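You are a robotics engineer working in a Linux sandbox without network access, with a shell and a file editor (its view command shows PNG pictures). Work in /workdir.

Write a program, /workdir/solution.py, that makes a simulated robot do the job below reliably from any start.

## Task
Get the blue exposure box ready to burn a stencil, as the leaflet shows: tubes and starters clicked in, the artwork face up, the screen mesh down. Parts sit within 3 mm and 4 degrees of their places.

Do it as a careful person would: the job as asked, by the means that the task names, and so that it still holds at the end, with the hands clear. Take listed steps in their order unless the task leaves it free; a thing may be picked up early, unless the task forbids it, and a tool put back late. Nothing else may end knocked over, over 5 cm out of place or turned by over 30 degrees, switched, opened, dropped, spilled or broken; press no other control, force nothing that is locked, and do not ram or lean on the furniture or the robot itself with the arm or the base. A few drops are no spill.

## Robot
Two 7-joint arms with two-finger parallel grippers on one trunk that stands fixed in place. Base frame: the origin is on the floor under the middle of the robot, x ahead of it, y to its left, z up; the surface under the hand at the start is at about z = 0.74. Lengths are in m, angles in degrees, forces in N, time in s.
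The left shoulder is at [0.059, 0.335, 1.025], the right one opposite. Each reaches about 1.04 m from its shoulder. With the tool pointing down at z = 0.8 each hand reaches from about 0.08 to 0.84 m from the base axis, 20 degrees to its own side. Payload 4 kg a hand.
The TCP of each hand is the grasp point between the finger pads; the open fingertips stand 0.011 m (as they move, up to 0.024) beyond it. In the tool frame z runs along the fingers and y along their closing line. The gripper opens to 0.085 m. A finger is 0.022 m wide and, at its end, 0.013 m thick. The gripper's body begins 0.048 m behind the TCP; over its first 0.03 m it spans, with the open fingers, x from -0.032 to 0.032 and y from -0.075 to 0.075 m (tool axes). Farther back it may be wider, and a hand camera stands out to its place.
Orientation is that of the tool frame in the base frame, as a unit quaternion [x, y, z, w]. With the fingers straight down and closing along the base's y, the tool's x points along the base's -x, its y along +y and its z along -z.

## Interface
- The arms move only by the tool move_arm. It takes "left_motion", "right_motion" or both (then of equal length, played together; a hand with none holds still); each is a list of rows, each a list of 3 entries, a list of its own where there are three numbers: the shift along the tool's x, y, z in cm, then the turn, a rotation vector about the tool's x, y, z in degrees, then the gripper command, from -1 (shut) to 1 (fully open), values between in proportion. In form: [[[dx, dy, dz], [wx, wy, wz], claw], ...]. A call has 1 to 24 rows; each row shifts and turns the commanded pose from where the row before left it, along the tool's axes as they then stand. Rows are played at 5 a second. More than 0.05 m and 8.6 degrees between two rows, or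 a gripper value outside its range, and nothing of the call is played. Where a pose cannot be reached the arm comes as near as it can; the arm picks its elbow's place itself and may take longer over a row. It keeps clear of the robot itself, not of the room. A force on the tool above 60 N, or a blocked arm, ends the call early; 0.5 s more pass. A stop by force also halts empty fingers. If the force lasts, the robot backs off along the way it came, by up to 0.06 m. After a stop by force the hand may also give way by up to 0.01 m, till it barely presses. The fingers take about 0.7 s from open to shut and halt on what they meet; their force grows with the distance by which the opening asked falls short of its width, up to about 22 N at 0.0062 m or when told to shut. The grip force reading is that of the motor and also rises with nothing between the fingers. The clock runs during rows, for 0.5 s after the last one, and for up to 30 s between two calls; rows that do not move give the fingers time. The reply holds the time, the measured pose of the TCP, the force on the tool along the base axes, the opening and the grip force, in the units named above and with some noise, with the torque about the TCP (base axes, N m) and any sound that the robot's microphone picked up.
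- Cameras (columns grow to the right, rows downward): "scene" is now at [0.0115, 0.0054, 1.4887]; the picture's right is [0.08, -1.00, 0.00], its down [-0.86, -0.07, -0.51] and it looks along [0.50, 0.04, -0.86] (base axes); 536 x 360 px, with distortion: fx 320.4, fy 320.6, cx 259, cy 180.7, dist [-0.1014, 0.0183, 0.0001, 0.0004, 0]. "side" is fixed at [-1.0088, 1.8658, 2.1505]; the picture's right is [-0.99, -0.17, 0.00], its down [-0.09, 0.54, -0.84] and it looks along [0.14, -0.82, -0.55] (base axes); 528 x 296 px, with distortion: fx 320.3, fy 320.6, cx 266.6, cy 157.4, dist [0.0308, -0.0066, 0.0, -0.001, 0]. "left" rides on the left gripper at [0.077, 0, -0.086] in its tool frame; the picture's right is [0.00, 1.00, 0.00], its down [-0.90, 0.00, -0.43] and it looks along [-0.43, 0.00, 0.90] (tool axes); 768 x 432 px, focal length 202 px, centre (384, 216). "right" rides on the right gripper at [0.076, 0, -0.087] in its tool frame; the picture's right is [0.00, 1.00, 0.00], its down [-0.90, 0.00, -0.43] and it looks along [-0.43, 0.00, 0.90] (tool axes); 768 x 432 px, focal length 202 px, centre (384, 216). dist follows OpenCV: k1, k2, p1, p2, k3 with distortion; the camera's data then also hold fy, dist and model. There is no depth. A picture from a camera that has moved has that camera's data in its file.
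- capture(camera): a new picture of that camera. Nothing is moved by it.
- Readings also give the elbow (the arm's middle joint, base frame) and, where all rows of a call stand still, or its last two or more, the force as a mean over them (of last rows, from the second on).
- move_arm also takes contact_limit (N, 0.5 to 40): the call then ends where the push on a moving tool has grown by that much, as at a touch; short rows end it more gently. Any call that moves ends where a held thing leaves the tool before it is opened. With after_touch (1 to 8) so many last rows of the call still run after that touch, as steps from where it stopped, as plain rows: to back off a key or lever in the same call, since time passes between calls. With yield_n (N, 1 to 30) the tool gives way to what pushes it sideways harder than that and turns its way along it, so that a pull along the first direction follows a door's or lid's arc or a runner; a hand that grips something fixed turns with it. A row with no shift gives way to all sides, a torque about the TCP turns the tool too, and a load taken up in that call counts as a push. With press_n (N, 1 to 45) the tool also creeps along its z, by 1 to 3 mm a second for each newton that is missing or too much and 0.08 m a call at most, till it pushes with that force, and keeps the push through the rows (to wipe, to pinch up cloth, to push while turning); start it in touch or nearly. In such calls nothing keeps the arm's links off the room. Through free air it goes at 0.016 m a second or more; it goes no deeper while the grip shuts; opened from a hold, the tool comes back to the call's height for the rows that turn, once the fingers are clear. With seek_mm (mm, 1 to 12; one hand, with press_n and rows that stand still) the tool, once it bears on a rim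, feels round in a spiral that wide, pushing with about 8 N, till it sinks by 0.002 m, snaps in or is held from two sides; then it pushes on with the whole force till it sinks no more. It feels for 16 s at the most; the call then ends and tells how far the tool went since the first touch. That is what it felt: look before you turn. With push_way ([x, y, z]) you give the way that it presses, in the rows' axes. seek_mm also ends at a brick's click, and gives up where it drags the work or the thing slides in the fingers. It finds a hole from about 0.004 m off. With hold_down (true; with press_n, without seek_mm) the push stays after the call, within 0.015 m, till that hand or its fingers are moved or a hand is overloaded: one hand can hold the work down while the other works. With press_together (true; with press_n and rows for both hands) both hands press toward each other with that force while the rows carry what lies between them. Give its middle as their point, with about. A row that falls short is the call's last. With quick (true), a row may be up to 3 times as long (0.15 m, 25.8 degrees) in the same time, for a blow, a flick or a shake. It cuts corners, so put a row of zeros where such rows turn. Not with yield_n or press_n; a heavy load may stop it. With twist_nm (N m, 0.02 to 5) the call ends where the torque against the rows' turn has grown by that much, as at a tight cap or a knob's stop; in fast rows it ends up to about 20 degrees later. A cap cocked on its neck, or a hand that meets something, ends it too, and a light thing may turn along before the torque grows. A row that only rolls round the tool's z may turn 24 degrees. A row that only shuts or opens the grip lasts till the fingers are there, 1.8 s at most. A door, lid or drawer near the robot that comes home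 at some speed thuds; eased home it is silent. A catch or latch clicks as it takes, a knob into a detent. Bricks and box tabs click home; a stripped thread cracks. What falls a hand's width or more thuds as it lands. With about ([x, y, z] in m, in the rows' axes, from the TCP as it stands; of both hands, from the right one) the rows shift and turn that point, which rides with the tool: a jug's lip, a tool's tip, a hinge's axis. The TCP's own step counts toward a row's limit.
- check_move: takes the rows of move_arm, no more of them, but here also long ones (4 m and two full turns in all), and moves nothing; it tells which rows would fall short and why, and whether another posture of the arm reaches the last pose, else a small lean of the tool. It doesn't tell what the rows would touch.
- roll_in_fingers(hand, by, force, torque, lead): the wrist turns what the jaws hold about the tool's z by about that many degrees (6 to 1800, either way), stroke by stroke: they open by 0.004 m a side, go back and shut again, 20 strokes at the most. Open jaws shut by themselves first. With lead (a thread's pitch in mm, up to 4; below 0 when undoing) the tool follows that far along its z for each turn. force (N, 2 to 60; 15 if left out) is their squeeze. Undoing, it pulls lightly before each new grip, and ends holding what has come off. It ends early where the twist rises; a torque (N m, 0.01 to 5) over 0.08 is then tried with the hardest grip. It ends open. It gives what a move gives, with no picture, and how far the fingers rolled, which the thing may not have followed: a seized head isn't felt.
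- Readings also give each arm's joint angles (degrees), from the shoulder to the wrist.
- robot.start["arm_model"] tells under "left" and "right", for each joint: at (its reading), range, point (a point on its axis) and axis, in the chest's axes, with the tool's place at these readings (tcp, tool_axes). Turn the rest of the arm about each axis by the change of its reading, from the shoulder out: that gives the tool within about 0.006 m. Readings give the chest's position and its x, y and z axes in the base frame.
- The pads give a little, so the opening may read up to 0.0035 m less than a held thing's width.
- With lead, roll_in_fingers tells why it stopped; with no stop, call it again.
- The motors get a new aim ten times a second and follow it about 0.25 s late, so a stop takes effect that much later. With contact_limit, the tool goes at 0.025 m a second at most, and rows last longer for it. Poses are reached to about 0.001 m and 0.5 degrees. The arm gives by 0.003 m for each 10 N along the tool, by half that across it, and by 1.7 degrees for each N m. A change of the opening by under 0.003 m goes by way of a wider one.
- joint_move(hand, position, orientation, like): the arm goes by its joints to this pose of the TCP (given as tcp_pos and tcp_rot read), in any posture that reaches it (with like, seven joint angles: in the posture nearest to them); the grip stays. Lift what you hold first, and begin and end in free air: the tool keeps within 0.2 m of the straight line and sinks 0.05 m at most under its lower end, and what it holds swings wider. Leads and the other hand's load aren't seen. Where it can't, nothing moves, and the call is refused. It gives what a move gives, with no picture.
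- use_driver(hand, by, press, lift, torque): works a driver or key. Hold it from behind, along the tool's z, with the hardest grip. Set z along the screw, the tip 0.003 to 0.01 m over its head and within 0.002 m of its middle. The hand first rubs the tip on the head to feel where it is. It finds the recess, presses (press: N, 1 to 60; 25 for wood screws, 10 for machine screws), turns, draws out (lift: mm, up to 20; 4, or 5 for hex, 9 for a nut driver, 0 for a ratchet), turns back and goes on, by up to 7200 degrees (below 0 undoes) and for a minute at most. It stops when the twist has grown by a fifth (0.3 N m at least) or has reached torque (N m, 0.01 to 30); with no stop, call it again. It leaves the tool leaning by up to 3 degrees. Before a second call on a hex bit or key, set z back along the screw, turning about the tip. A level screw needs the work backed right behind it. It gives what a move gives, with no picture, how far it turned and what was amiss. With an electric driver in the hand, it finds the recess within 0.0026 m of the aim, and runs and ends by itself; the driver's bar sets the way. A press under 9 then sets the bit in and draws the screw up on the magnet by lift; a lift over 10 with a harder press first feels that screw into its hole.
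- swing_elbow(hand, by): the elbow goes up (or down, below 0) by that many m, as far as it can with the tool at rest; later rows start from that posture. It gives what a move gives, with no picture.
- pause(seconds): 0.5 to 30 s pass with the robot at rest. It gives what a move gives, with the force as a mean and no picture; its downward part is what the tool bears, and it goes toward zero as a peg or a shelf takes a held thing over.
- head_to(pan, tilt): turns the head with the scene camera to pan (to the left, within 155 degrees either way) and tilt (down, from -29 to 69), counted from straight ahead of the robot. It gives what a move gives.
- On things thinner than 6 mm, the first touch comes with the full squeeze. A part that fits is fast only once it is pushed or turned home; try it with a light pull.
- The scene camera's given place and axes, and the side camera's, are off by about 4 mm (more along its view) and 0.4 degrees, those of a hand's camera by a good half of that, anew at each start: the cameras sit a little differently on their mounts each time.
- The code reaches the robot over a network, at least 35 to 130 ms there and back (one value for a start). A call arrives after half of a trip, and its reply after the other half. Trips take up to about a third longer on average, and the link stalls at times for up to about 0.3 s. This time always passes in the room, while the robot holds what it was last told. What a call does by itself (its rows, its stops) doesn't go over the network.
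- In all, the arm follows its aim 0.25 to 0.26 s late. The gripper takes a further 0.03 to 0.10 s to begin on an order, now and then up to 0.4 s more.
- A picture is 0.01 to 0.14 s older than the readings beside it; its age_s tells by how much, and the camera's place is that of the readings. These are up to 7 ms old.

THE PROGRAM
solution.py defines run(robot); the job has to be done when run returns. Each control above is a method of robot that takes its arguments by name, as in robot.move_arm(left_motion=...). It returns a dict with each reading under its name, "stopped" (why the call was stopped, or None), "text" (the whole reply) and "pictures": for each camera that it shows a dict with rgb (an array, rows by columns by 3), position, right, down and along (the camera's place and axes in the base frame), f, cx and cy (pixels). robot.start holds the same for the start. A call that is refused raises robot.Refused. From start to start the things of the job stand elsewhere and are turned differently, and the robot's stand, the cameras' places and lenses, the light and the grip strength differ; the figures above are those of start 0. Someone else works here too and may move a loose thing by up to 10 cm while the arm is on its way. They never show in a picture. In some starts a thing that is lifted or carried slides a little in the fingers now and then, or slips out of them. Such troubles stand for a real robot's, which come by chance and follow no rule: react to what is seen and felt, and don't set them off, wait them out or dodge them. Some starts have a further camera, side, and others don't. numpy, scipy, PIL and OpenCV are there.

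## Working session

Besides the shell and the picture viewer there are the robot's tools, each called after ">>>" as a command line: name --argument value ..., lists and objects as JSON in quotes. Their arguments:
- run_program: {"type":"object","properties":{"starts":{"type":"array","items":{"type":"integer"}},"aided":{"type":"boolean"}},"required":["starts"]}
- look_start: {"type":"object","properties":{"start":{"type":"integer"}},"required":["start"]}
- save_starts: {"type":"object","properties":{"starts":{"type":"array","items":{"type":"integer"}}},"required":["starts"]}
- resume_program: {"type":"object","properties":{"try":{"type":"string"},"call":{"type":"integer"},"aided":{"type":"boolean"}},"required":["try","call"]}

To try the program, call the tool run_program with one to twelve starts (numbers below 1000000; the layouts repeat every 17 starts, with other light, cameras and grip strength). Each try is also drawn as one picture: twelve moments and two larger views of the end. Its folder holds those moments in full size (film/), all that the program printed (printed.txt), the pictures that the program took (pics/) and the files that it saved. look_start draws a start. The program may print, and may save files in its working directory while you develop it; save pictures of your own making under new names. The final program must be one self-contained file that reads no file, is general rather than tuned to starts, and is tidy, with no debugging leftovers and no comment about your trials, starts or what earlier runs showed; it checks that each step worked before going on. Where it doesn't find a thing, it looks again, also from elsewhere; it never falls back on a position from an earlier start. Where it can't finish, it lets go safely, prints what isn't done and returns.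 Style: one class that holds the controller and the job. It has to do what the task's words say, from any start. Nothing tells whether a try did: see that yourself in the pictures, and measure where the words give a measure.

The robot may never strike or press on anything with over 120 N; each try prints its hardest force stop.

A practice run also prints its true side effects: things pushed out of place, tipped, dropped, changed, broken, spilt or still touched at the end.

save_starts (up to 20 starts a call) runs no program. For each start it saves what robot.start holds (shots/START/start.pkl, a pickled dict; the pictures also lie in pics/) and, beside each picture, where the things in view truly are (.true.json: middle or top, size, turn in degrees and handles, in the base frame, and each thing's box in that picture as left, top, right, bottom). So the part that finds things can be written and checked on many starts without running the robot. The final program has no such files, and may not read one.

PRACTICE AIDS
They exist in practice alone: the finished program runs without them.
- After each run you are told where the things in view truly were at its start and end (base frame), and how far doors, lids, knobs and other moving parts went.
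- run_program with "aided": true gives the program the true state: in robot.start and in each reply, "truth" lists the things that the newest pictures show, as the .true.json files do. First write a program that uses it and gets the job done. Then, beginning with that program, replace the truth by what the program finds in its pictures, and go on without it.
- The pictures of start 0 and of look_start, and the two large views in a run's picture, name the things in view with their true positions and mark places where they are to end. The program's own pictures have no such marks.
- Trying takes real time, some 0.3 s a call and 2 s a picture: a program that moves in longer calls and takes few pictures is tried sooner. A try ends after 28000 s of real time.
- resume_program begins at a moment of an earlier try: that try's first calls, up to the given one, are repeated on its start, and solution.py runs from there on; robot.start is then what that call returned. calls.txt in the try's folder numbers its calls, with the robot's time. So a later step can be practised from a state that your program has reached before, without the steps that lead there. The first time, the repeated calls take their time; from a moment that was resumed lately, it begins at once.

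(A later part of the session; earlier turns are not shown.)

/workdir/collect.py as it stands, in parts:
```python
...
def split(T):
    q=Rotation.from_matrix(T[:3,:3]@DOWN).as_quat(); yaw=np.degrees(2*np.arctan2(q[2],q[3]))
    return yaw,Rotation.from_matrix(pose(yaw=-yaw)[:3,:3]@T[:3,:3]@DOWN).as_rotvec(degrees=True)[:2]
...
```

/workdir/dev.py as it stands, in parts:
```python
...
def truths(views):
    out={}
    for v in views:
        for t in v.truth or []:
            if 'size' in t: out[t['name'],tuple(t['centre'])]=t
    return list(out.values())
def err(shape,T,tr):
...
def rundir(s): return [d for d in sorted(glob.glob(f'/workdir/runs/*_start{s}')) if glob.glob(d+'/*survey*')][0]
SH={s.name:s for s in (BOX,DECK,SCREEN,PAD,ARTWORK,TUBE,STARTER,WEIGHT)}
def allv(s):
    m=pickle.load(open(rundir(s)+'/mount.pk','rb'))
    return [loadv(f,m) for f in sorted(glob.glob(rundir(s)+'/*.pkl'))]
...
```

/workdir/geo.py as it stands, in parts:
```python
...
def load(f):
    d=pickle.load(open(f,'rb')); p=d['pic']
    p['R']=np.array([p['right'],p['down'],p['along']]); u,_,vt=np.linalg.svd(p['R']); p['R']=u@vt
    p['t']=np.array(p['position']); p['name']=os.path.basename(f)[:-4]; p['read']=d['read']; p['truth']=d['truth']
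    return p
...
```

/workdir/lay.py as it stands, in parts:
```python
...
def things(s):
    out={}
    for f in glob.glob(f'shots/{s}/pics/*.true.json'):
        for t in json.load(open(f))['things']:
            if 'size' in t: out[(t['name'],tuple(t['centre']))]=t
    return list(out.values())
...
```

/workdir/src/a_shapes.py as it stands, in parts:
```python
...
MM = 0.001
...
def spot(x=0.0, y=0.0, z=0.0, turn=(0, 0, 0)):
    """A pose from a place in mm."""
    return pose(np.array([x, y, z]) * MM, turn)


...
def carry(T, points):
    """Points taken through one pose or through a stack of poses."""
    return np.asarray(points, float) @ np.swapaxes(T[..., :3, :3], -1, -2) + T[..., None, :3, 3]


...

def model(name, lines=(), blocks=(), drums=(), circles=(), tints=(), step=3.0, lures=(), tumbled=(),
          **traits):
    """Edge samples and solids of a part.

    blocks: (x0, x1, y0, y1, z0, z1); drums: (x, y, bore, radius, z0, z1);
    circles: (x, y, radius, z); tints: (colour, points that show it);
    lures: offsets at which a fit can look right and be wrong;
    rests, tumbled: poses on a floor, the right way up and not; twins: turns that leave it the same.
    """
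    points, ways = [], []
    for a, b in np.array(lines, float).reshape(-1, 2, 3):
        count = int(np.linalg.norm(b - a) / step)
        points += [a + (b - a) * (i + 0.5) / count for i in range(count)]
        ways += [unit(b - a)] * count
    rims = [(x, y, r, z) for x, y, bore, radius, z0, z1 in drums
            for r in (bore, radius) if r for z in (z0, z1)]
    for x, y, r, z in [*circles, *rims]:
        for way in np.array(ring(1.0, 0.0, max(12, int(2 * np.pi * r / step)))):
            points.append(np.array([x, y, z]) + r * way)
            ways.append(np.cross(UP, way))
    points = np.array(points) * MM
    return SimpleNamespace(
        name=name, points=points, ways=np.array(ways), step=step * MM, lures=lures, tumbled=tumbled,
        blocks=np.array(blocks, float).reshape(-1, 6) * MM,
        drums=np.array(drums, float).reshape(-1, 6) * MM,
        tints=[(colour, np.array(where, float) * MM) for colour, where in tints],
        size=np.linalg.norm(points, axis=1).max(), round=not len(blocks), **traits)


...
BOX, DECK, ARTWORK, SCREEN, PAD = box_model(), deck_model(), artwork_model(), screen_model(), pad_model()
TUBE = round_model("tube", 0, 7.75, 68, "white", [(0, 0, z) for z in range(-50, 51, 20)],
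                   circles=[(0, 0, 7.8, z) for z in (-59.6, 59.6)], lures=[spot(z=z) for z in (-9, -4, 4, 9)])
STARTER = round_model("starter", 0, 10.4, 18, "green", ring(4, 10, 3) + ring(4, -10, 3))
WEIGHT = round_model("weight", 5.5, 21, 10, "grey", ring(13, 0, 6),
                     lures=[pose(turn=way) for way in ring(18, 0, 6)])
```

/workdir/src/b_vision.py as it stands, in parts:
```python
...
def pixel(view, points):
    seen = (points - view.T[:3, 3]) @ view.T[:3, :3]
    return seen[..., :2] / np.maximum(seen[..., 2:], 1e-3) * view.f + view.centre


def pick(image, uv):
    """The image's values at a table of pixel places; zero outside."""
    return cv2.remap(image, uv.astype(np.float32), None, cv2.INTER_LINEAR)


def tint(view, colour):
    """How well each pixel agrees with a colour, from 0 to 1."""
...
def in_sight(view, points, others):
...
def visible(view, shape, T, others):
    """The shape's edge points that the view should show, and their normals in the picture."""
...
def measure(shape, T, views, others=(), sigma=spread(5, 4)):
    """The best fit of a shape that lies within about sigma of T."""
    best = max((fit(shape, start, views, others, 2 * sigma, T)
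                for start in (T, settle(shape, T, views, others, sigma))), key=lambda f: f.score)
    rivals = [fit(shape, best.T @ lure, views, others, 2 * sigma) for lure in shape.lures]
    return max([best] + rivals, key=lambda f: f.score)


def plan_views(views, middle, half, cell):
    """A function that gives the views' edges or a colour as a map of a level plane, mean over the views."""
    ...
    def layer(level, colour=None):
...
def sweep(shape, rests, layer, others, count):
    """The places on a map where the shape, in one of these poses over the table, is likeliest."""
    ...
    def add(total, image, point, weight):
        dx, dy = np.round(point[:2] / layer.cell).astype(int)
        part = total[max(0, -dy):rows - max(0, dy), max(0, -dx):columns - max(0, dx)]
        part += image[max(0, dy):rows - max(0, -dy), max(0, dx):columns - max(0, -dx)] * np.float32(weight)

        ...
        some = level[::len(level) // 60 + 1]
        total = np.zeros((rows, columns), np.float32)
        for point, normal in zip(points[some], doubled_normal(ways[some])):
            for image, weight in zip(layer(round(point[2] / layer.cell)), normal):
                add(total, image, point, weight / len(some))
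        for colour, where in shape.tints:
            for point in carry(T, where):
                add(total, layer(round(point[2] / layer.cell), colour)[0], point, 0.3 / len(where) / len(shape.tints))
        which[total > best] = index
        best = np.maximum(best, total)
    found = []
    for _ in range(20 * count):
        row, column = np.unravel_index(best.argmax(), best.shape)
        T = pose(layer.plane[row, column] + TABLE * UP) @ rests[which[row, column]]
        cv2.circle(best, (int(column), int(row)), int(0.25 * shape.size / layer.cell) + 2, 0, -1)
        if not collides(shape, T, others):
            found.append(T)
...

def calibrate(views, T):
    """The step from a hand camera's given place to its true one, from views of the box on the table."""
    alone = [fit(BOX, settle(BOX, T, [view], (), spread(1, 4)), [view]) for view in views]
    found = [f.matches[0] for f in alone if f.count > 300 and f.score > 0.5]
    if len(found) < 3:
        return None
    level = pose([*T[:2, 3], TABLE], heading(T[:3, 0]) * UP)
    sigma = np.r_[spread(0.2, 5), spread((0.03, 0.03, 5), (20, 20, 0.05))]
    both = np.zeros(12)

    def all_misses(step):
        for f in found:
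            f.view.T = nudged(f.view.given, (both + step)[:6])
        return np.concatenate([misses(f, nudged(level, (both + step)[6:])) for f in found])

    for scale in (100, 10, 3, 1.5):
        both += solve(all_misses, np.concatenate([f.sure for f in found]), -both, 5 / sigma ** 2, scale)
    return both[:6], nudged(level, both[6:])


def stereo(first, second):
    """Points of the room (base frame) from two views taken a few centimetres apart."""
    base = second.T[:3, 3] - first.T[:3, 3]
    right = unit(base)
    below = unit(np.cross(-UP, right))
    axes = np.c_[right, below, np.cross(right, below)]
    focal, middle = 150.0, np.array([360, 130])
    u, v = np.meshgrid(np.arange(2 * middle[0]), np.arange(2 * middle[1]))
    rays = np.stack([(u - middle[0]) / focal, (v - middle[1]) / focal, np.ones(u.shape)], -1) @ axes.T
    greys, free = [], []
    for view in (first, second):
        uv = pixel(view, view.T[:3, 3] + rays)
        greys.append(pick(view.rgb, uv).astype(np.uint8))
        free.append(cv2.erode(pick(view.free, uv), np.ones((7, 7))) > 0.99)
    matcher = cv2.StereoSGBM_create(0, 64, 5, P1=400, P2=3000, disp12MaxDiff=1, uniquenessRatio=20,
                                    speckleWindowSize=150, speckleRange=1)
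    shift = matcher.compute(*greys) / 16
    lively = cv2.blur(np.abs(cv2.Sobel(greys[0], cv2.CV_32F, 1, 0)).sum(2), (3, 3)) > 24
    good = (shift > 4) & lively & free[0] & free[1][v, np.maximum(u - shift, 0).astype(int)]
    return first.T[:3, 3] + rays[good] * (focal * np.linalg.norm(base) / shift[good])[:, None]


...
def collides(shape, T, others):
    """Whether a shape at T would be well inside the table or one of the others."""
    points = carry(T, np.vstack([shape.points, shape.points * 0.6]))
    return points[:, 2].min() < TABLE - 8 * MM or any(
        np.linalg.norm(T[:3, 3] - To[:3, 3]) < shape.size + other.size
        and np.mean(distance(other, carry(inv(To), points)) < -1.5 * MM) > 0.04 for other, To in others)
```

```bash
cd /workdir && cat dev.py collect.py t4.py t5.py par.sh lay.py
```

```text
import glob,pickle,sys,time,os,re
SRC=''.join(open(f).read() for f in sorted(glob.glob('/workdir/src/*.py')))
exec(compile(SRC,'/workdir/all.py','exec')); open('/workdir/all.py','w').write(SRC)
np.set_printoptions(precision=2,suppress=True,linewidth=200)
NAMES={'box':'exposure box','deck':'window deck','artwork':'artwork plate','screen':'coated screen','pad':'pressure pad','tube':'lamp tube','starter':'lamp starter','weight':'ring weight'}
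MID={'box':31,'deck':15.5,'artwork':3,'screen':10,'pad':27.5,'tube':0,'starter':0,'weight':0}
def loadv(f,mount=None):
    D=pickle.load(open(f,'rb')); h=D['hand']; r=D['read']
    tool=pose(r[h+'_tcp_pos'],Rotation.from_quat(r[h+'_tcp_rot']).as_rotvec(degrees=True))
    v=make_view(D['pic'],h,tool,np.zeros(6) if mount is None else mount[h],[carry(tool,b) for b in hand_bodies(r[h+'_finger_gap']*1000)])
    v.truth=D['truth']; v.name=os.path.basename(f)[:-4]; v.raw=D['pic']['rgb']; v.D=D
    return v
def truths(views):
    out={}
    for v in views:
        for t in v.truth or []:
            if 'size' in t: out[t['name'],tuple(t['centre'])]=t
    return list(out.values())
def err(shape,T,tr):
    c=carry(T,[[0,0,MID[shape.name]*MM]])[0]
    ts=[t for t in tr if t['name']==NAMES[shape.name]]
    if not ts: return np.full(3,999.),0,None
    t=min(ts,key=lambda t:np.linalg.norm(c-t['centre']))
    if shape.name=='tube': a=wrap(2*(heading(T[:3,2])-t['yaw']))/2
    elif shape.round: a=min(angle(T[:3,2],UP),angle(T[:3,2],-UP))-t['tilt']
    elif shape.name=='box': a=wrap(heading(T[:3,0])-t['yaw'])
    else: a=wrap(2*(heading(T[:3,0])-t['yaw']))/2
    return (c-t['centre'])*1000,a,t
def draw(v,items,S=2,crop=True,others=()):
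    im=cv2.resize(v.raw[:,:,::-1],None,fx=S,fy=S,interpolation=cv2.INTER_CUBIC); U=[]
    im[cv2.resize(v.free,None,fx=S,fy=S)<0.5]+=np.array([40,0,0],np.uint8)
    for sh,T in items:
        P,n=visible(v,sh,T,others)
        if not len(P): continue
        m=match(v,T,P,n,1.5); uv=pixel(v,carry(T,P)); U.append(uv)
        for p,o,s in zip(uv,m.off,m.sure):
            cv2.circle(im,tuple(((p+0.5)*S-0.5).round().astype(int)),0 if S<3 else 1,(0,255,0) if s>0.5 and abs(o)<0.8 else (0,0,255),-1)
    if crop and U:
        uv=np.vstack(U); lo=np.maximum((uv.min(0)-20)*S,0).astype(int); hi=((uv.max(0)+20)*S).astype(int); im=im[lo[1]:hi[1],lo[0]:hi[0]]
    return im
def sheet(ims,name='/workdir/v/a.png',cols=2,W=700,A=0.7):
    ims=[cv2.resize(i,None,fx=min(W/i.shape[1],W*A/i.shape[0]),fy=min(W/i.shape[1],W*A/i.shape[0]),interpolation=cv2.INTER_AREA) for i in ims]
    H=max(i.shape[0] for i in ims)
    ims=[np.pad(i,((0,H-i.shape[0]),(0,W-i.shape[1]),(0,0))) for i in ims]
    while len(ims)%cols: ims.append(ims[0]*0)
    cv2.imwrite(name,np.vstack([np.hstack(ims[i:i+cols]) for i in range(0,len(ims),cols)]))
def rundir(s): return [d for d in sorted(glob.glob(f'/workdir/runs/*_start{s}')) if glob.glob(d+'/*survey*')][0]
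SH={s.name:s for s in (BOX,DECK,SCREEN,PAD,ARTWORK,TUBE,STARTER,WEIGHT)}
def allv(s):
    m=pickle.load(open(rundir(s)+'/mount.pk','rb'))
    return [loadv(f,m) for f in sorted(glob.glob(rundir(s)+'/*.pkl'))]
def tpose(sh,t):
    if sh is TUBE: return pose(t['centre'],[0,0,t['yaw']])@pose(turn=(0,90,0))
    return pose(np.array(t['centre'])-[0,0,MID[sh.name]*MM],[0,0,t['yaw']])
import numpy as np, cv2, pickle
from scipy.spatial.transform import Rotation
SIDE={'left':1,'right':-1}
def pose(place=(0,0,0), yaw=0.0, turn=None):
    T=np.eye(4); T[:3,:3]=Rotation.from_euler('z',yaw,degrees=True).as_matrix() if turn is None else turn; T[:3,3]=place
    return T
DOWN=np.diag([-1.0,1,-1])
def tool(place,yaw,lean=(0,0)):
    return pose(place,turn=pose(yaw=yaw)[:3,:3]@Rotation.from_rotvec([*lean,0],degrees=True).as_matrix()@DOWN)
def split(T):
    q=Rotation.from_matrix(T[:3,:3]@DOWN).as_quat(); yaw=np.degrees(2*np.arctan2(q[2],q[3]))
    return yaw,Rotation.from_matrix(pose(yaw=-yaw)[:3,:3]@T[:3,:3]@DOWN).as_rotvec(degrees=True)[:2]
def wrap(a): return (a+180)%360-180
class J:
    def __init__(s,r): s.r=r; s.last=r.start; s.n=0
    def T(s,h): return pose(s.last[h+'_tcp_pos'],turn=Rotation.from_quat(s.last[h+'_tcp_rot']).as_matrix())
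    def az(s,h,p): return np.degrees(np.arctan2(p[1]-0.335*SIDE[h],p[0]-0.059))
    def go(s,h,B):
        A=s.T(h); (ya,la),(yb,lb)=split(A),split(B); pa,pb=A[:3,3],B[:3,3]
        j=-SIDE[h]*s.last[h+'_joint angles'][6]
        ya=s.az(h,pa)+180+j+wrap(ya-s.az(h,pa)-180-j); yb=s.az(h,pb)+180+wrap(yb-s.az(h,pb)-180)
        n=int(max(np.linalg.norm(pb-pa)/0.04,(abs(yb-ya)+np.linalg.norm(lb-la))/8))+1
        P=[tool(pa+(pb-pa)*t,ya+(yb-ya)*t,la+(lb-la)*t) for t in np.linspace(0,1,n+1)]
        rows=[]
        for a,b in zip(P,P[1:]):
            d=np.linalg.inv(a)@b; rows.append([(d[:3,3]*100).tolist(),Rotation.from_matrix(d[:3,:3]).as_rotvec(degrees=True).tolist(),1.0])
        rows+=[[[0,0,0],[0,0,0],1.0]]
        for i in range(0,len(rows),24): s.last=s.r.move_arm(**{h+'_motion':rows[i:i+24]})
        print(h,pb.round(2),round(yb),((s.T(h)[:3,3]-pb)*1000).round(1),np.round(s.last[h+'_joint angles']),s.last[h+'_elbow'],s.last['stopped'],[l for l in s.last['text'].split('\n') if 'reach' in l or 'leant' in l])
    def shot(s,h,name):
        r=s.r.capture(camera=h)
        pickle.dump({'pic':r['pictures'][h],'truth':r.get('truth'),'read':{k:v for k,v in s.last.items() if k not in('pictures','truth')},'hand':h},open('%02d_%s_%s.pkl'%(s.n,name,h),'wb')); s.n+=1
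def run(robot):
    s=J(robot)
    box=np.array([t for t in robot.start['truth'] if t['name']=='exposure box'][0]['centre'])
    s.go('right',tool([0.4,-0.4,1.05],-90))
    for h,ys in (('left',(0.5,0.3,0.1)),('right',(-0.42,-0.22,-0.02))):
        k=SIDE[h]
        for i,y in enumerate(ys):
            for x in ((0.48,0.52),(0.52,0.48))[i%2]:
                s.go(h,tool([x,y,1.05],90*k)); s.shot(h,'survey')
        az=s.az(h,box); u=np.array([np.cos(np.radians(az)),np.sin(np.radians(az)),0])
        r=np.linalg.norm(box[:2]-[0.059,0.335*k]); c=box-u*max(0,r-0.62)
        for j7,lean in ((110,0),(35,0),(-35,0),(-110,0)):
            yaw=az+180-k*j7; f=np.array([np.cos(np.radians(yaw)),np.sin(np.radians(yaw)),0])
            s.go(h,tool([*(c+0.03*f)[:2],0.95],yaw)); s.shot(h,'box')
        s.go(h,tool([0.4,0.42*k,1.05],-90*k))
from dev import *
for s in map(int,sys.argv[1:]):
    V=allv(s); tr=truths(V)
    S=[v for v in V if 'survey' in v.name][::2]
    t0=time.time(); layer=plan_views(S,(0.55,0.05),(0.42,0.72),0.0035); known=[]; o=[]
    for sh,n in ((BOX,1),(DECK,1),(SCREEN,1),(PAD,1),(ARTWORK,1),(TUBE,2),(STARTER,2),(WEIGHT,2)):
        C=sweep(sh,[spot(z=z)@r for r in sh.rests for z in ((0,) if sh is BOX else (0,8,16) if sh.round else (6,17))],layer,known,2 if n==1 else 8)
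        F=[measure(sh,T,S,known) for T in C if not collides(sh,T,known)]
        F.sort(key=lambda f:-f.score); k=0; o.append('|'+sh.name[:3])
        for f in F:
            if collides(sh,f.T,known): continue
            e,a,_=err(sh,f.T,tr)
            if k<n: known.append((sh,f.T)); o.append('%.2f(%.0f,%.0f)'%(f.score,np.linalg.norm(e),a)+'!!!'*int(np.linalg.norm(e)>6))
            else: o.append('>%.2f'%f.score); break
            k+=1
    print(s,'%.0fs'%(time.time()-t0),*o)
    pickle.dump([(sh.name,T) for sh,T in known],open(rundir(s)+'/known.pk','wb'))
from dev import *
ims=[]
for s in map(int,sys.argv[1:]):
    V=allv(s); tr=truths(V)
    A=[v for v in V if 'survey' in v.name]; S=A[::2]
    known=[(SH[n],T) for n,T in pickle.load(open(rundir(s)+'/known.pk','rb'))][:5]
    layer=plan_views(S,(0.55,0.05),(0.42,0.72),0.0035)
    e=layer(3); w=layer(3,'white')[0]
    im=np.clip(np.dstack([w,np.hypot(*e),np.hypot(*e)])*255,0,255).astype(np.uint8).copy()
    P=lambda p:(int((p[0]-0.13)/0.0035),int((p[1]+0.67)/0.0035))
    for i,T in enumerate(sweep(TUBE,[spot(z=z)@r for r in TUBE.rests for z in (0,8,16)],layer,known,8)):
        a,b=carry(T,[[0,0,-0.068],[0,0,0.068]]); cv2.line(im,P(a),P(b),(0,0,255),1); cv2.putText(im,str(i),P(a),0,0.35,(0,255,0))
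    t0=time.time(); C=np.vstack([stereo(a,b) for a,b in zip(A[::2],A[1::2])]); print(len(C),time.time()-t0)
    C=C[(C[:,2]>0.70)&(C[:,2]<1.1)]; C=C[np.argsort(C[:,2])]
    h=np.zeros(im.shape,np.uint8); ij=((C[:,:2]-(0.13,-0.67))/0.0035).astype(int); ok=(ij>=0).all(1)&(ij[:,0]<h.shape[1])&(ij[:,1]<h.shape[0])
    h[ij[ok,1],ij[ok,0]]=cv2.applyColorMap(np.clip((C[ok,2]-0.73)/0.2*255,0,255).astype(np.uint8)[:,None],cv2.COLORMAP_JET)[:,0]
    ims+=[np.rot90(im[::-1],1),np.rot90(h[::-1],1)]
sheet(ims,cols=2,W=824)
export OMP_NUM_THREADS=1 OPENBLAS_NUM_THREADS=1; (python "$@" 17 18 19 20 21 22 23 24 > o1.txt 2>&1 & python "$@" 25 26 27 28 29 30 31 32 33 > o2.txt 2>&1; wait); cat o1.txt o2.txt
import json,glob,numpy as np,cv2
def things(s):
    out={}
    for f in glob.glob(f'shots/{s}/pics/*.true.json'):
        for t in json.load(open(f))['things']:
            if 'size' in t: out[(t['name'],tuple(t['centre']))]=t
    return list(out.values())
if __name__=='__main__':
    ims=[]
    col={'exposure box':(255,0,0),'window deck':(0,120,200),'artwork plate':(200,200,200),'coated screen':(200,200,0),'pressure pad':(0,0,255),'ring weight':(0,0,0),'lamp tube':(255,0,255),'lamp starter':(0,160,0),'lamp board':(150,150,150),'deck board':(150,150,150),'leaflet':(0,200,200)}
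    for s in range(17):
        im=np.full((330,560,3),255,np.uint8); k=400
        P=lambda x,y:(int(280-y*k),int(400-x*k))
        for t in things(s):
            c=np.array(t['centre']); a=np.radians(t.get('yaw',0)); R=np.array([[np.cos(a),-np.sin(a)],[np.sin(a),np.cos(a)]])
            q=(np.array([[1,1],[1,-1],[-1,-1],[-1,1]])*np.array(t['size'][:2])/2)@R.T+c[:2]
            cv2.polylines(im,[np.array([P(*p) for p in q])],True,col.get(t['name'],(0,255,0)),1 if 'board' in t['name'] else 2)
            if t.get('tilt',0)>2: cv2.putText(im,str(t['tilt']),P(*c[:2]),0,0.45,(0,0,255),1)
        cv2.putText(im,str(s),(5,20),0,0.7,(0,0,0),2); cv2.rectangle(im,(0,0),(559,329),(0,0,0),1)
        ims.append(im)
    ims.append(ims[0]*0)
    cv2.imwrite('v/a.png',np.vstack([np.hstack(ims[i:i+3]) for i in range(0,18,3)]))
```

```bash
cd /workdir && sed -i 's/free\[1\]\[v, np.maximum(u - shift, 0).astype(int)\]/free[1][v, np.clip(u - shift, 0, u).astype(int)]/' src/b_vision.py && python t5.py 17 29 30
```

```text
278385 0.7558090686798096
288210 0.6755867004394531
253028 0.9280040264129639
```

View /workdir/v/a.png

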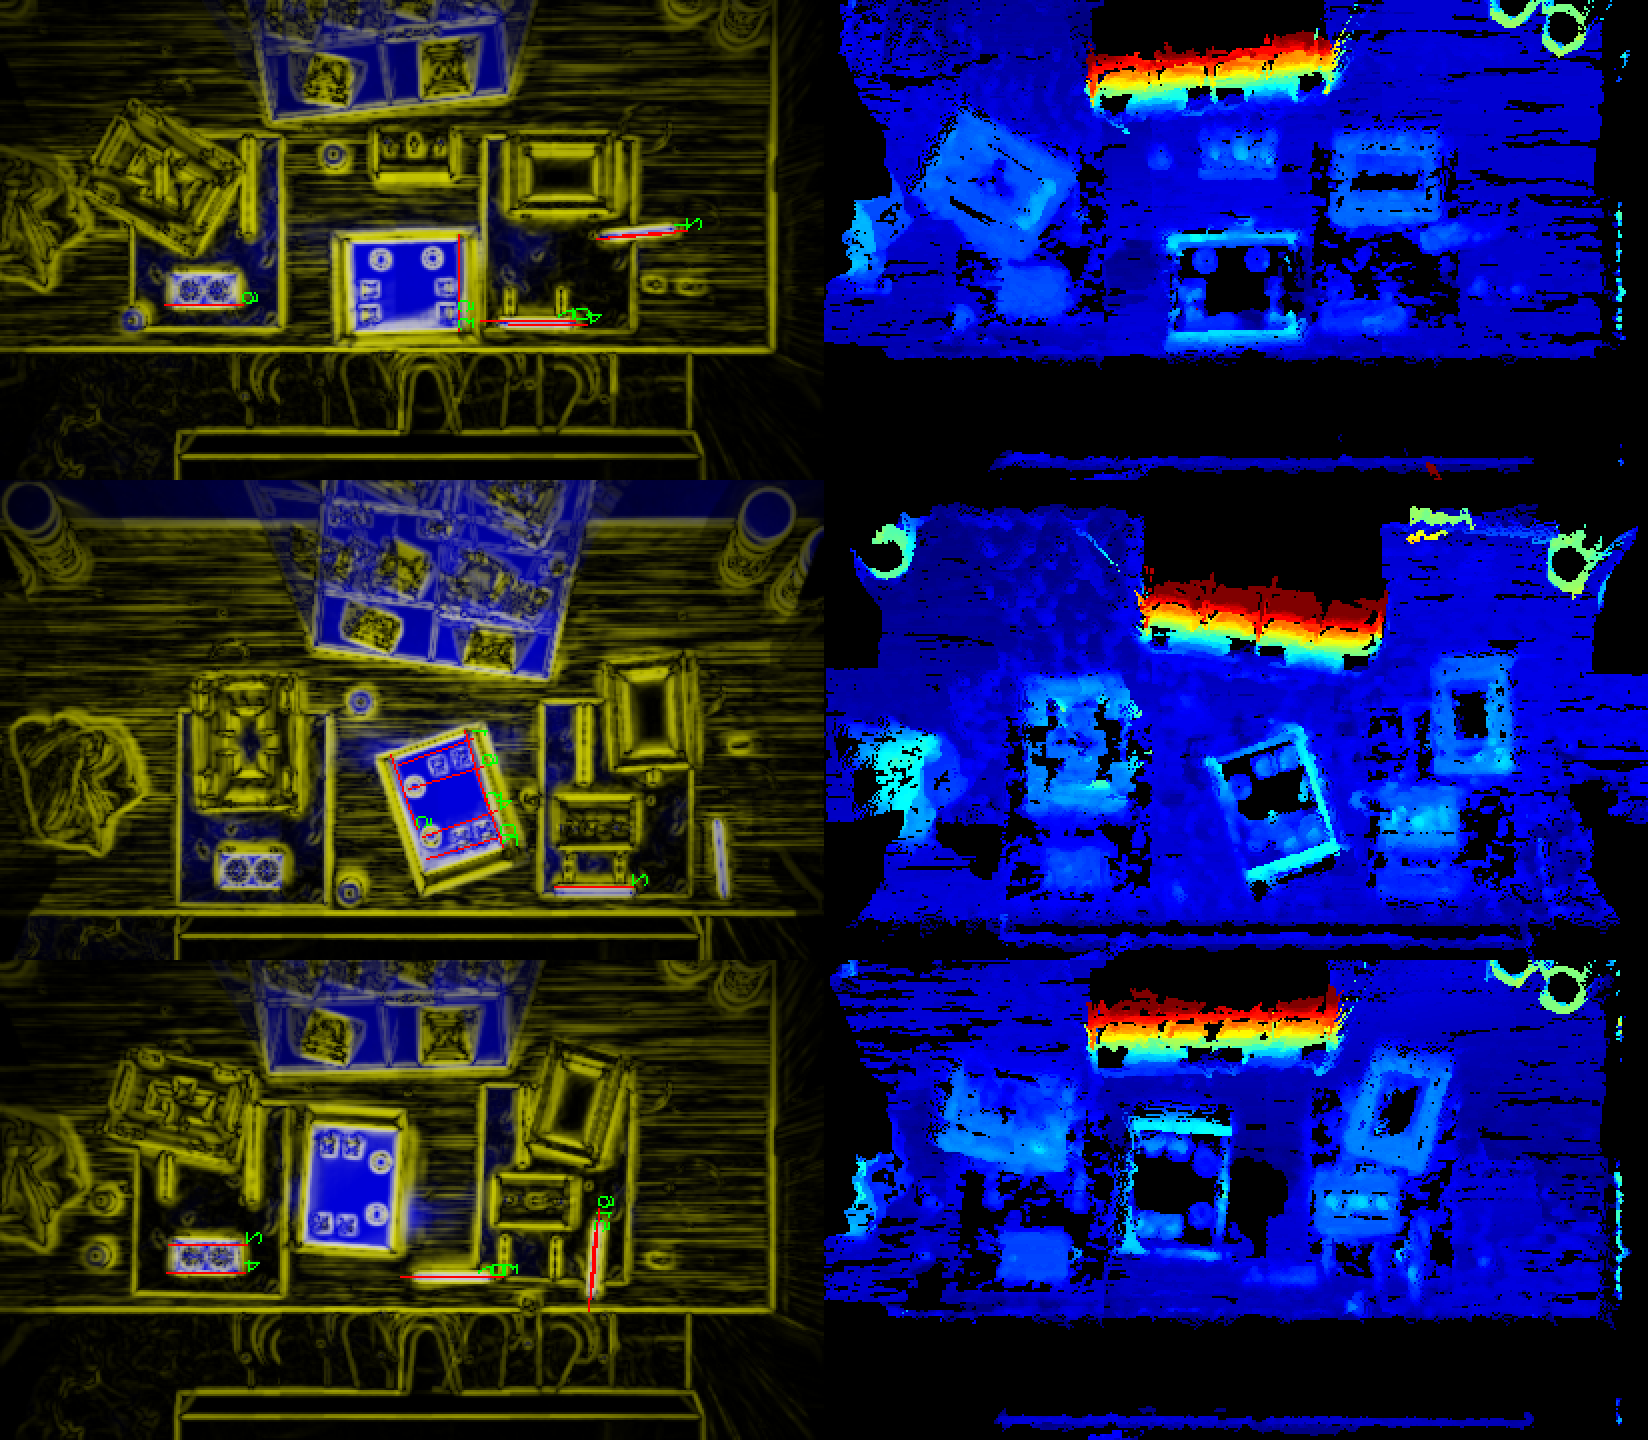

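```bash
cd /workdir && python - <<'E'
from lay import things
import numpy as np
for s in range(17):
    T=things(s); o=[]
    for n in ('artwork plate','window deck','coated screen','pressure pad','lamp tube','lamp starter','ring weight'):
        for t in T:
            if t['name']==n: o.append('%s %.0f/%.0f'%(n.split()[0][:3] if 'lamp' not in n else n[5:8],(t['centre'][2]-t['size'][2]/2-0.74)*1000,t.get('tilt',0)))
    print(s,' | '.join(o))
for t in things(0): print(t['name'],t['size'],t['centre'],t.get('yaw'))
for s in range(17): print([(t['size'],t['yaw']) for t in things(s) if 'board' in t['name']])
E
python lay.py
```

```text
0 art 18/0 | win 18/0 | coa 18/0 | pre -0/0 | tub 12/3 | tub 7/10 | sta 0/0 | sta 0/0 | rin 8/0 | rin 0/0
1 art 18/0 | win 18/0 | coa 18/0 | pre 8/0 | tub 8/9 | tub 5/8 | sta 8/0 | sta 8/0 | rin 0/0 | rin 7/21
2 art 18/0 | win 15/5 | coa 17/9 | pre 8/0 | tub 0/63 | tub 8/9 | sta 8/0 | sta 0/0 | rin 0/0 | rin 0/0
3 art 18/0 | win 18/3 | coa 14/9 | pre 8/0 | tub 12/3 | tub 0/0 | sta 0/0 | sta 0/0 | rin 8/0 | rin 8/0
4 art 18/0 | win 18/0 | coa 18/0 | pre 8/0 | tub 0/0 | tub 0/84 | sta 8/0 | sta 8/0 | rin 6/18 | rin 0/0
5 art 18/0 | win 18/0 | coa 10/5 | pre 8/0 | tub 10/10 | tub 0/63 | sta 8/0 | sta 0/0 | rin 8/0 | rin 0/0
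6 art 18/0 | win 18/0 | coa 17/5 | pre 8/0 | tub 8/9 | tub 8/9 | sta 8/0 | sta 8/0 | rin 0/0 | rin 0/0
7 art 18/0 | win 18/0 | coa 18/0 | pre 8/0 | tub 4/9 | tub 8/9 | sta 8/0 | sta 0/0 | rin 8/0 | rin 0/0
8 art 18/0 | win 13/6 | coa 18/0 | pre 8/0 | tub 0/0 | tub 0/0 | sta 8/0 | sta 8/0 | rin 6/21 | rin 0/0
9 art 18/0 | win 14/6 | coa 18/0 | pre 8/0 | tub 0/0 | tub 5/9 | sta 0/0 | sta 0/0 | rin 0/0 | rin 0/0
10 art 18/0 | win 16/5 | coa 17/11 | pre 8/0 | tub 12/3 | tub 8/9 | sta 8/0 | sta 0/0 | rin 0/0 | rin 0/0
11 art 18/0 | win 18/3 | coa 10/6 | pre 8/0 | tub 0/0 | tub 12/9 | sta 0/0 | sta 8/0 | rin 0/0 | rin 8/0
12 art 18/0 | win 18/0 | coa 17/8 | pre 8/0 | tub 12/3 | tub 0/0 | sta 0/0 | sta 0/0 | rin 0/0 | rin 0/0
13 art 18/0 | win 14/10 | coa 18/0 | pre 8/0 | tub 5/10 | tub 8/9 | sta 0/0 | sta 0/0 | rin 0/0 | rin 0/0
14 art 18/0 | win 18/7 | coa 10/6 | pre 8/6 | tub 0/0 | tub 8/9 | sta 8/0 | sta 0/0 | rin 8/0 | rin 7/22
15 art 18/0 | win 18/3 | coa 18/0 | pre 5/4 | tub 12/3 | tub 0/0 | sta 0/0 | sta 0/0 | rin 0/0 | rin 8/0
16 art 18/0 | win 18/0 | coa 18/0 | pre 7/6 | tub 12/3 | tub 8/0 | sta 8/0 | sta 0/0 | rin 8/0 | rin 0/0
exposure box [0.22, 0.17, 0.062] [0.469, 0.058, 0.771] 92.0
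window deck [0.22, 0.17, 0.031] [0.65, 0.48, 0.773] -120.0
artwork plate [0.11, 0.056, 0.006] [0.462, 0.41, 0.761] -90.0
coated screen [0.18, 0.13, 0.02] [0.656, -0.209, 0.768] -91.0
pressure pad [0.133, 0.083, 0.055] [0.698, 0.045, 0.767] 90.0
ring weight [0.042, 0.042, 0.02] [0.411, 0.533, 0.758] 10.0
ring weight [0.042, 0.042, 0.02] [0.693, 0.186, 0.75] 7.0
lamp tube [0.136, 0.016, 0.016] [0.406, -0.166, 0.76] -91.0
lamp tube [0.136, 0.016, 0.016] [0.56, -0.345, 0.755] 97.0
lamp starter [0.021, 0.021, 0.036] [0.467, -0.432, 0.758] 155.0
lamp starter [0.021, 0.021, 0.036] [0.472, -0.369, 0.758] 23.0
lamp board [0.26, 0.34, 0.02] [0.559, -0.208, 0.75] -91.0
deck board [0.26, 0.34, 0.018] [0.562, 0.41, 0.749] -90.0
leaflet [0.42, 0.193, 0.265] [0.877, 0.099, 0.873] -83.0
[([0.26, 0.34, 0.02], -91.0), ([0.26, 0.34, 0.018], -90.0)]
[([0.26, 0.34, 0.018], -85.0), ([0.26, 0.34, 0.02], -87.0)]
[([0.26, 0.34, 0.02], -81.0), ([0.26, 0.34, 0.018], -90.0)]
[([0.26, 0.34, 0.018], -89.0), ([0.26, 0.34, 0.02], -91.0)]
[([0.26, 0.34, 0.018], -89.0), ([0.26, 0.34, 0.02], -90.0)]
[([0.26, 0.34, 0.02], -87.0), ([0.26, 0.34, 0.018], -90.0)]
[([0.26, 0.34, 0.02], -89.0), ([0.26, 0.34, 0.018], -91.0)]
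[([0.26, 0.34, 0.02], -90.0), ([0.26, 0.34, 0.018], -88.0)]
[([0.26, 0.34, 0.018], -91.0), ([0.26, 0.34, 0.02], -90.0)]
[([0.26, 0.34, 0.02], -90.0), ([0.26, 0.34, 0.018], -90.0)]
[([0.26, 0.34, 0.02], -90.0), ([0.26, 0.34, 0.018], -92.0)]
[([0.26, 0.34, 0.02], -89.0), ([0.26, 0.34, 0.018], -89.0)]
[([0.26, 0.34, 0.02], -90.0)]
[([0.26, 0.34, 0.018], -91.0), ([0.26, 0.34, 0.02], -92.0)]
[([0.26, 0.34, 0.018], -81.0), ([0.26, 0.34, 0.02], -88.0)]
[([0.26, 0.34, 0.018], -90.0), ([0.26, 0.34, 0.02], -95.0)]
[([0.26, 0.34, 0.02], -97.0), ([0.26, 0.34, 0.018], -92.0)]
```

View /workdir/v/a.png

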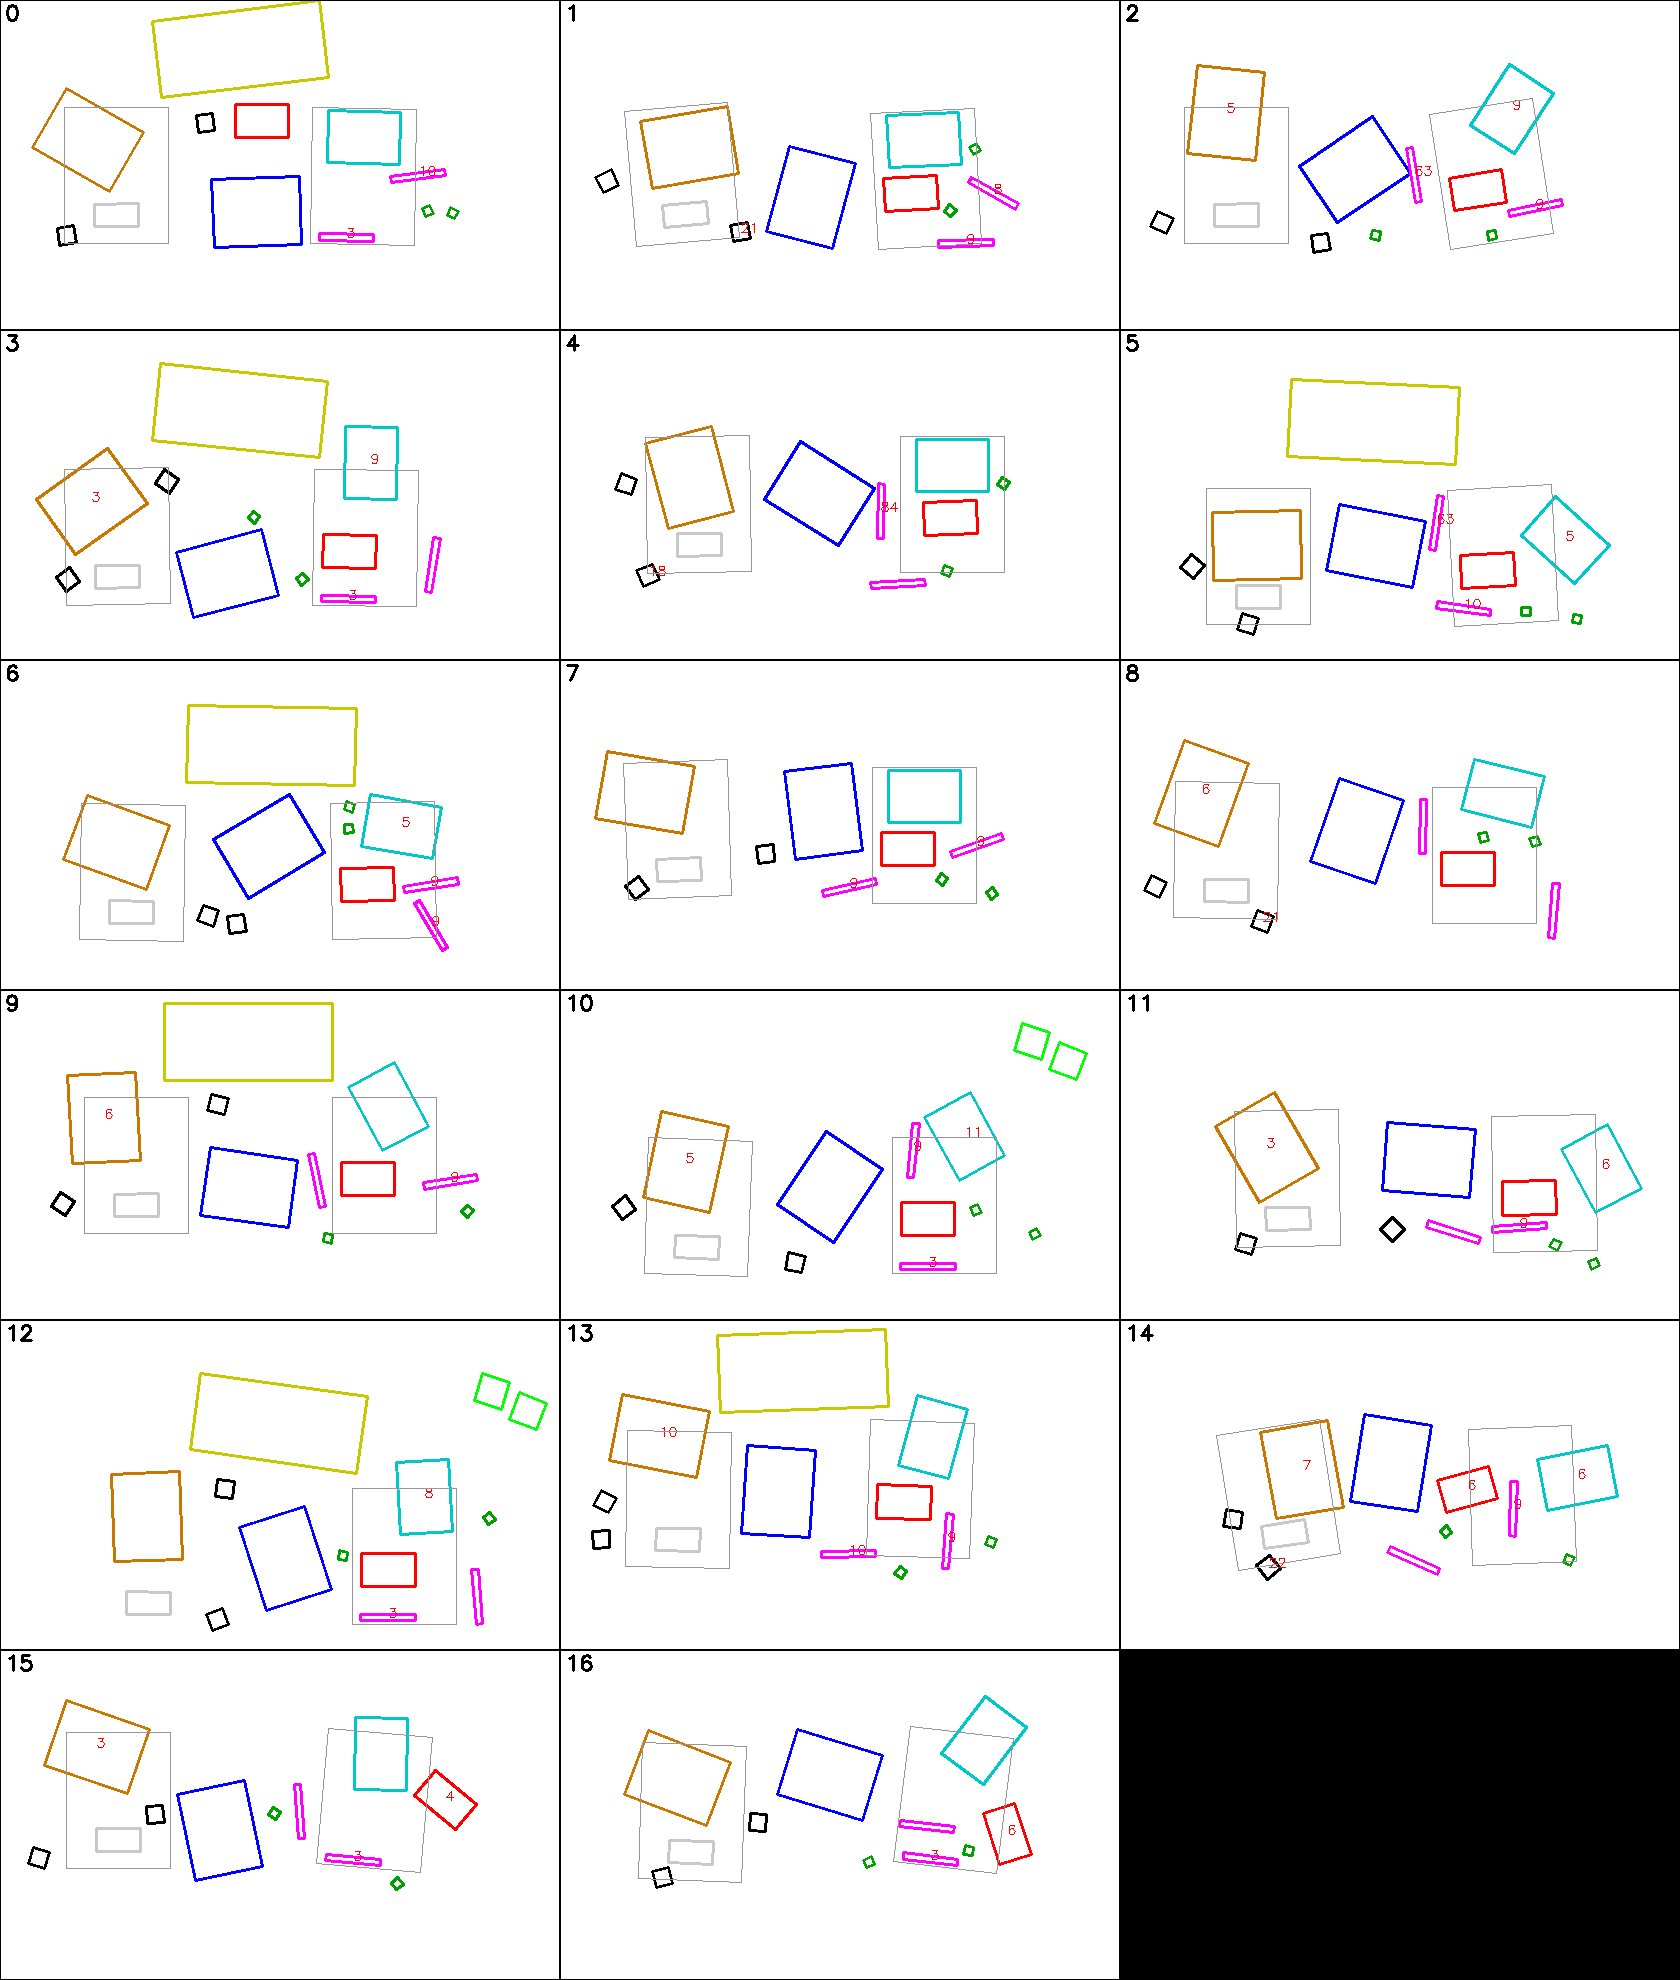

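```bash
cd /workdir && python - <<'E'
import re
p='src/a_shapes.py'; s=open(p).read()
s=s.replace('''tints=(), step=3.0, lures=(), tumbled=(),
          **traits):''','''tints=(), beside=(), step=3.0, lures=(),
          tumbled=(), **traits):''')
s=s.replace('''    lures: offsets''','''    beside: points next to it that lack its first colour while it lies loose;
    lures: offsets''')
s=s.replace('''for colour, where in tints],
''','''for colour, where in tints],
        beside=np.array(beside, float).reshape(-1, 3) * MM,
''')
s=s.replace('''[(0, 0, z) for z in range(-50, 51, 20)],
''','''[(0, 0, z) for z in (-55, -47, -20, 20, 47, 55)],
                   beside=[(0, y, z) for y, z in [*product((-15, 15), (-40, 0, 40)), *product([0], (-72, -65, 65, 72))]],
''')
open(p,'w').write(s)
p='src/b_vision.py'; s=open(p).read()
s=s.replace('''        which[total > best] = index''','''        for point in carry(T, shape.beside):
            add(total, layer(round(T[2, 3] / layer.cell), shape.tints[0][0])[0], point, -0.6 / len(shape.beside))
        which[total > best] = index''')
s=s.replace('''def calibrate(views, T):''','''def credit(shape, found, views, others):
    """How far a fit can be trusted to be a loose part that lies in the open."""
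    if found.count == 0 or collides(shape, found.T, others):
        return 0.0
    bare = sum(len(visible(view, shape, found.T, ())[0]) for view in views)
    points = carry(found.T, shape.beside)
    alike = [value for view in views if len(points)
             for value in pick(tint(view, shape.tints[0][0]), pixel(view, points)[None])[0][in_sight(view, points, ())]]
    return found.score * min(1.0, 1.8 * found.count / max(bare, 1)) * min(1.0, 1.25 - np.mean(alike or [0]))


def search(shape, rests, views, layer, others, count):
    """The fits of a shape anywhere on a map, the most trusted first."""
    fits = [measure(shape, T, views, others) for T in sweep(shape, rests, layer, others, count)]
    for found in fits:
        found.score = credit(shape, found, views, others)
    return sorted(fits, key=lambda f: -f.score)


def calibrate(views, T):''')
open(p,'w').write(s)
E
cat > t4.py <<'E'
from dev import *
for s in map(int,sys.argv[1:]):
    V=allv(s); tr=truths(V)
    S=[v for v in V if 'survey' in v.name][::2]
    t0=time.time(); layer=plan_views(S,(0.55,0.05),(0.42,0.72),0.0035); o=[]
    known=[(SH[n],T) for n,T in pickle.load(open(rundir(s)+'/known.pk','rb'))][:5]
    for sh,n in ((TUBE,2),(STARTER,2),(WEIGHT,2)):
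        F=search(sh,[spot(z=z)@r for r in sh.rests for z in ((0,) if sh is BOX else (0,8,16) if sh.round else (6,17))],S,layer,known,2 if n==1 else 8)
        k=0; o.append('|'+sh.name[:3])
        for f in F:
            if collides(sh,f.T,known): continue
            e,a,_=err(sh,f.T,tr)
            if k<n: known.append((sh,f.T)); o.append('%.2f(%.0f,%.0f)'%(f.score,np.linalg.norm(e),a)+'!!!'*int(np.linalg.norm(e)>6))
            else: o.append('>%.2f'%f.score+str(f.T[:3,3])*int(f.score>0.5)); break
            k+=1
    print(s,'%.0fs'%(time.time()-t0),*o)
    pickle.dump([(sh.name,T) for sh,T in known],open(rundir(s)+'/known.pk','wb'))
E
bash par.sh t4.py
```

```text
17 13s |tub 0.53(2,1) 0.17(151,-7)!!! >0.16 |sta 0.82(1,7) 0.81(2,4) >0.38 |wei 0.90(1,1) 0.85(1,0) >0.11
18 12s |tub 0.64(2,-1) 0.59(10,-3)!!! |sta 0.72(2,3) 0.69(0,3) >0.39 |wei 0.88(1,1) 0.85(2,2)
19 13s |tub 0.65(1,-0) 0.41(4,-0) >0.18 |sta 0.74(2,6) 0.69(2,3) >0.28 |wei 0.86(2,1) 0.82(2,1) >0.31
20 14s |tub 0.53(3,-0) 0.51(2,0) >0.33 |sta 0.72(1,4) 0.60(1,1) >0.35 |wei 0.86(2,1) 0.82(1,1) >0.33
21 14s |tub 0.58(1,0) 0.55(1,-1) >0.15 |sta 0.84(1,0) 0.80(2,3) >0.42 |wei 0.85(1,2) 0.84(1,-1)
22 13s |tub 0.52(2,-1) 0.39(9,-3)!!! >0.25 |sta 0.79(2,4) 0.75(1,2) >0.35 |wei 0.82(1,2) 0.80(2,1) >0.09
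23 13s |tub 0.62(3,0) 0.61(5,-1) >0.14 |sta 0.74(3,2) 0.57(4,3) >0.36 |wei 0.85(2,0) 0.84(2,1) >0.39
24 14s |tub 0.61(5,-1) 0.55(4,-1) >0.31 |sta 0.77(2,3) 0.71(1,2) >0.27 |wei 0.76(0,2) 0.73(1,2) >0.29
25 14s |tub 0.56(9,0)!!! 0.53(6,0)!!! >0.16 |sta 0.74(4,1) 0.67(1,3) >0.27 |wei 0.84(0,1) 0.77(0,3)
26 13s |tub 0.71(1,-0) 0.53(3,-1) >0.18 |sta 0.88(3,2) 0.73(3,1) >0.42 |wei 0.84(2,1) 0.83(2,3) >0.32
27 14s |tub 0.61(2,1) 0.56(8,0)!!! >0.17 |sta 0.83(2,5) 0.76(2,4) >0.47 |wei 0.82(1,1) 0.77(4,0)
28 14s |tub 0.62(2,-0) 0.61(2,-0) |sta 0.81(3,1) 0.67(2,3) >0.40 |wei 0.83(1,1) 0.80(1,5) >0.41
29 14s |tub 0.59(2,-0) 0.51(6,-4)!!! >0.20 |sta 0.84(5,8) 0.83(3,1) >0.45 |wei 0.86(2,0) 0.82(2,0) >0.27
30 14s |tub 0.54(2,-0) 0.15(400,88)!!! |sta 0.82(2,3) 0.81(2,2) >0.32 |wei 0.81(1,2) 0.76(1,2) >0.08
31 13s |tub 0.60(2,-0) 0.47(2,-0) >0.40 |sta 0.81(1,2) 0.78(1,2) >0.40 |wei 0.88(1,0) 0.88(1,0) >0.27
32 16s |tub 0.60(15,0)!!! 0.55(10,-0)!!! >0.23 |sta 0.84(3,1) 0.71(2,4) >0.36 |wei 0.83(1,1) 0.24(258,24)!!!
33 14s |tub 0.66(8,0)!!! 0.61(2,-1) >0.49 |sta 0.78(2,2) 0.75(3,2) >0.42 |wei 0.83(1,1) 0.76(1,4) >0.39
```

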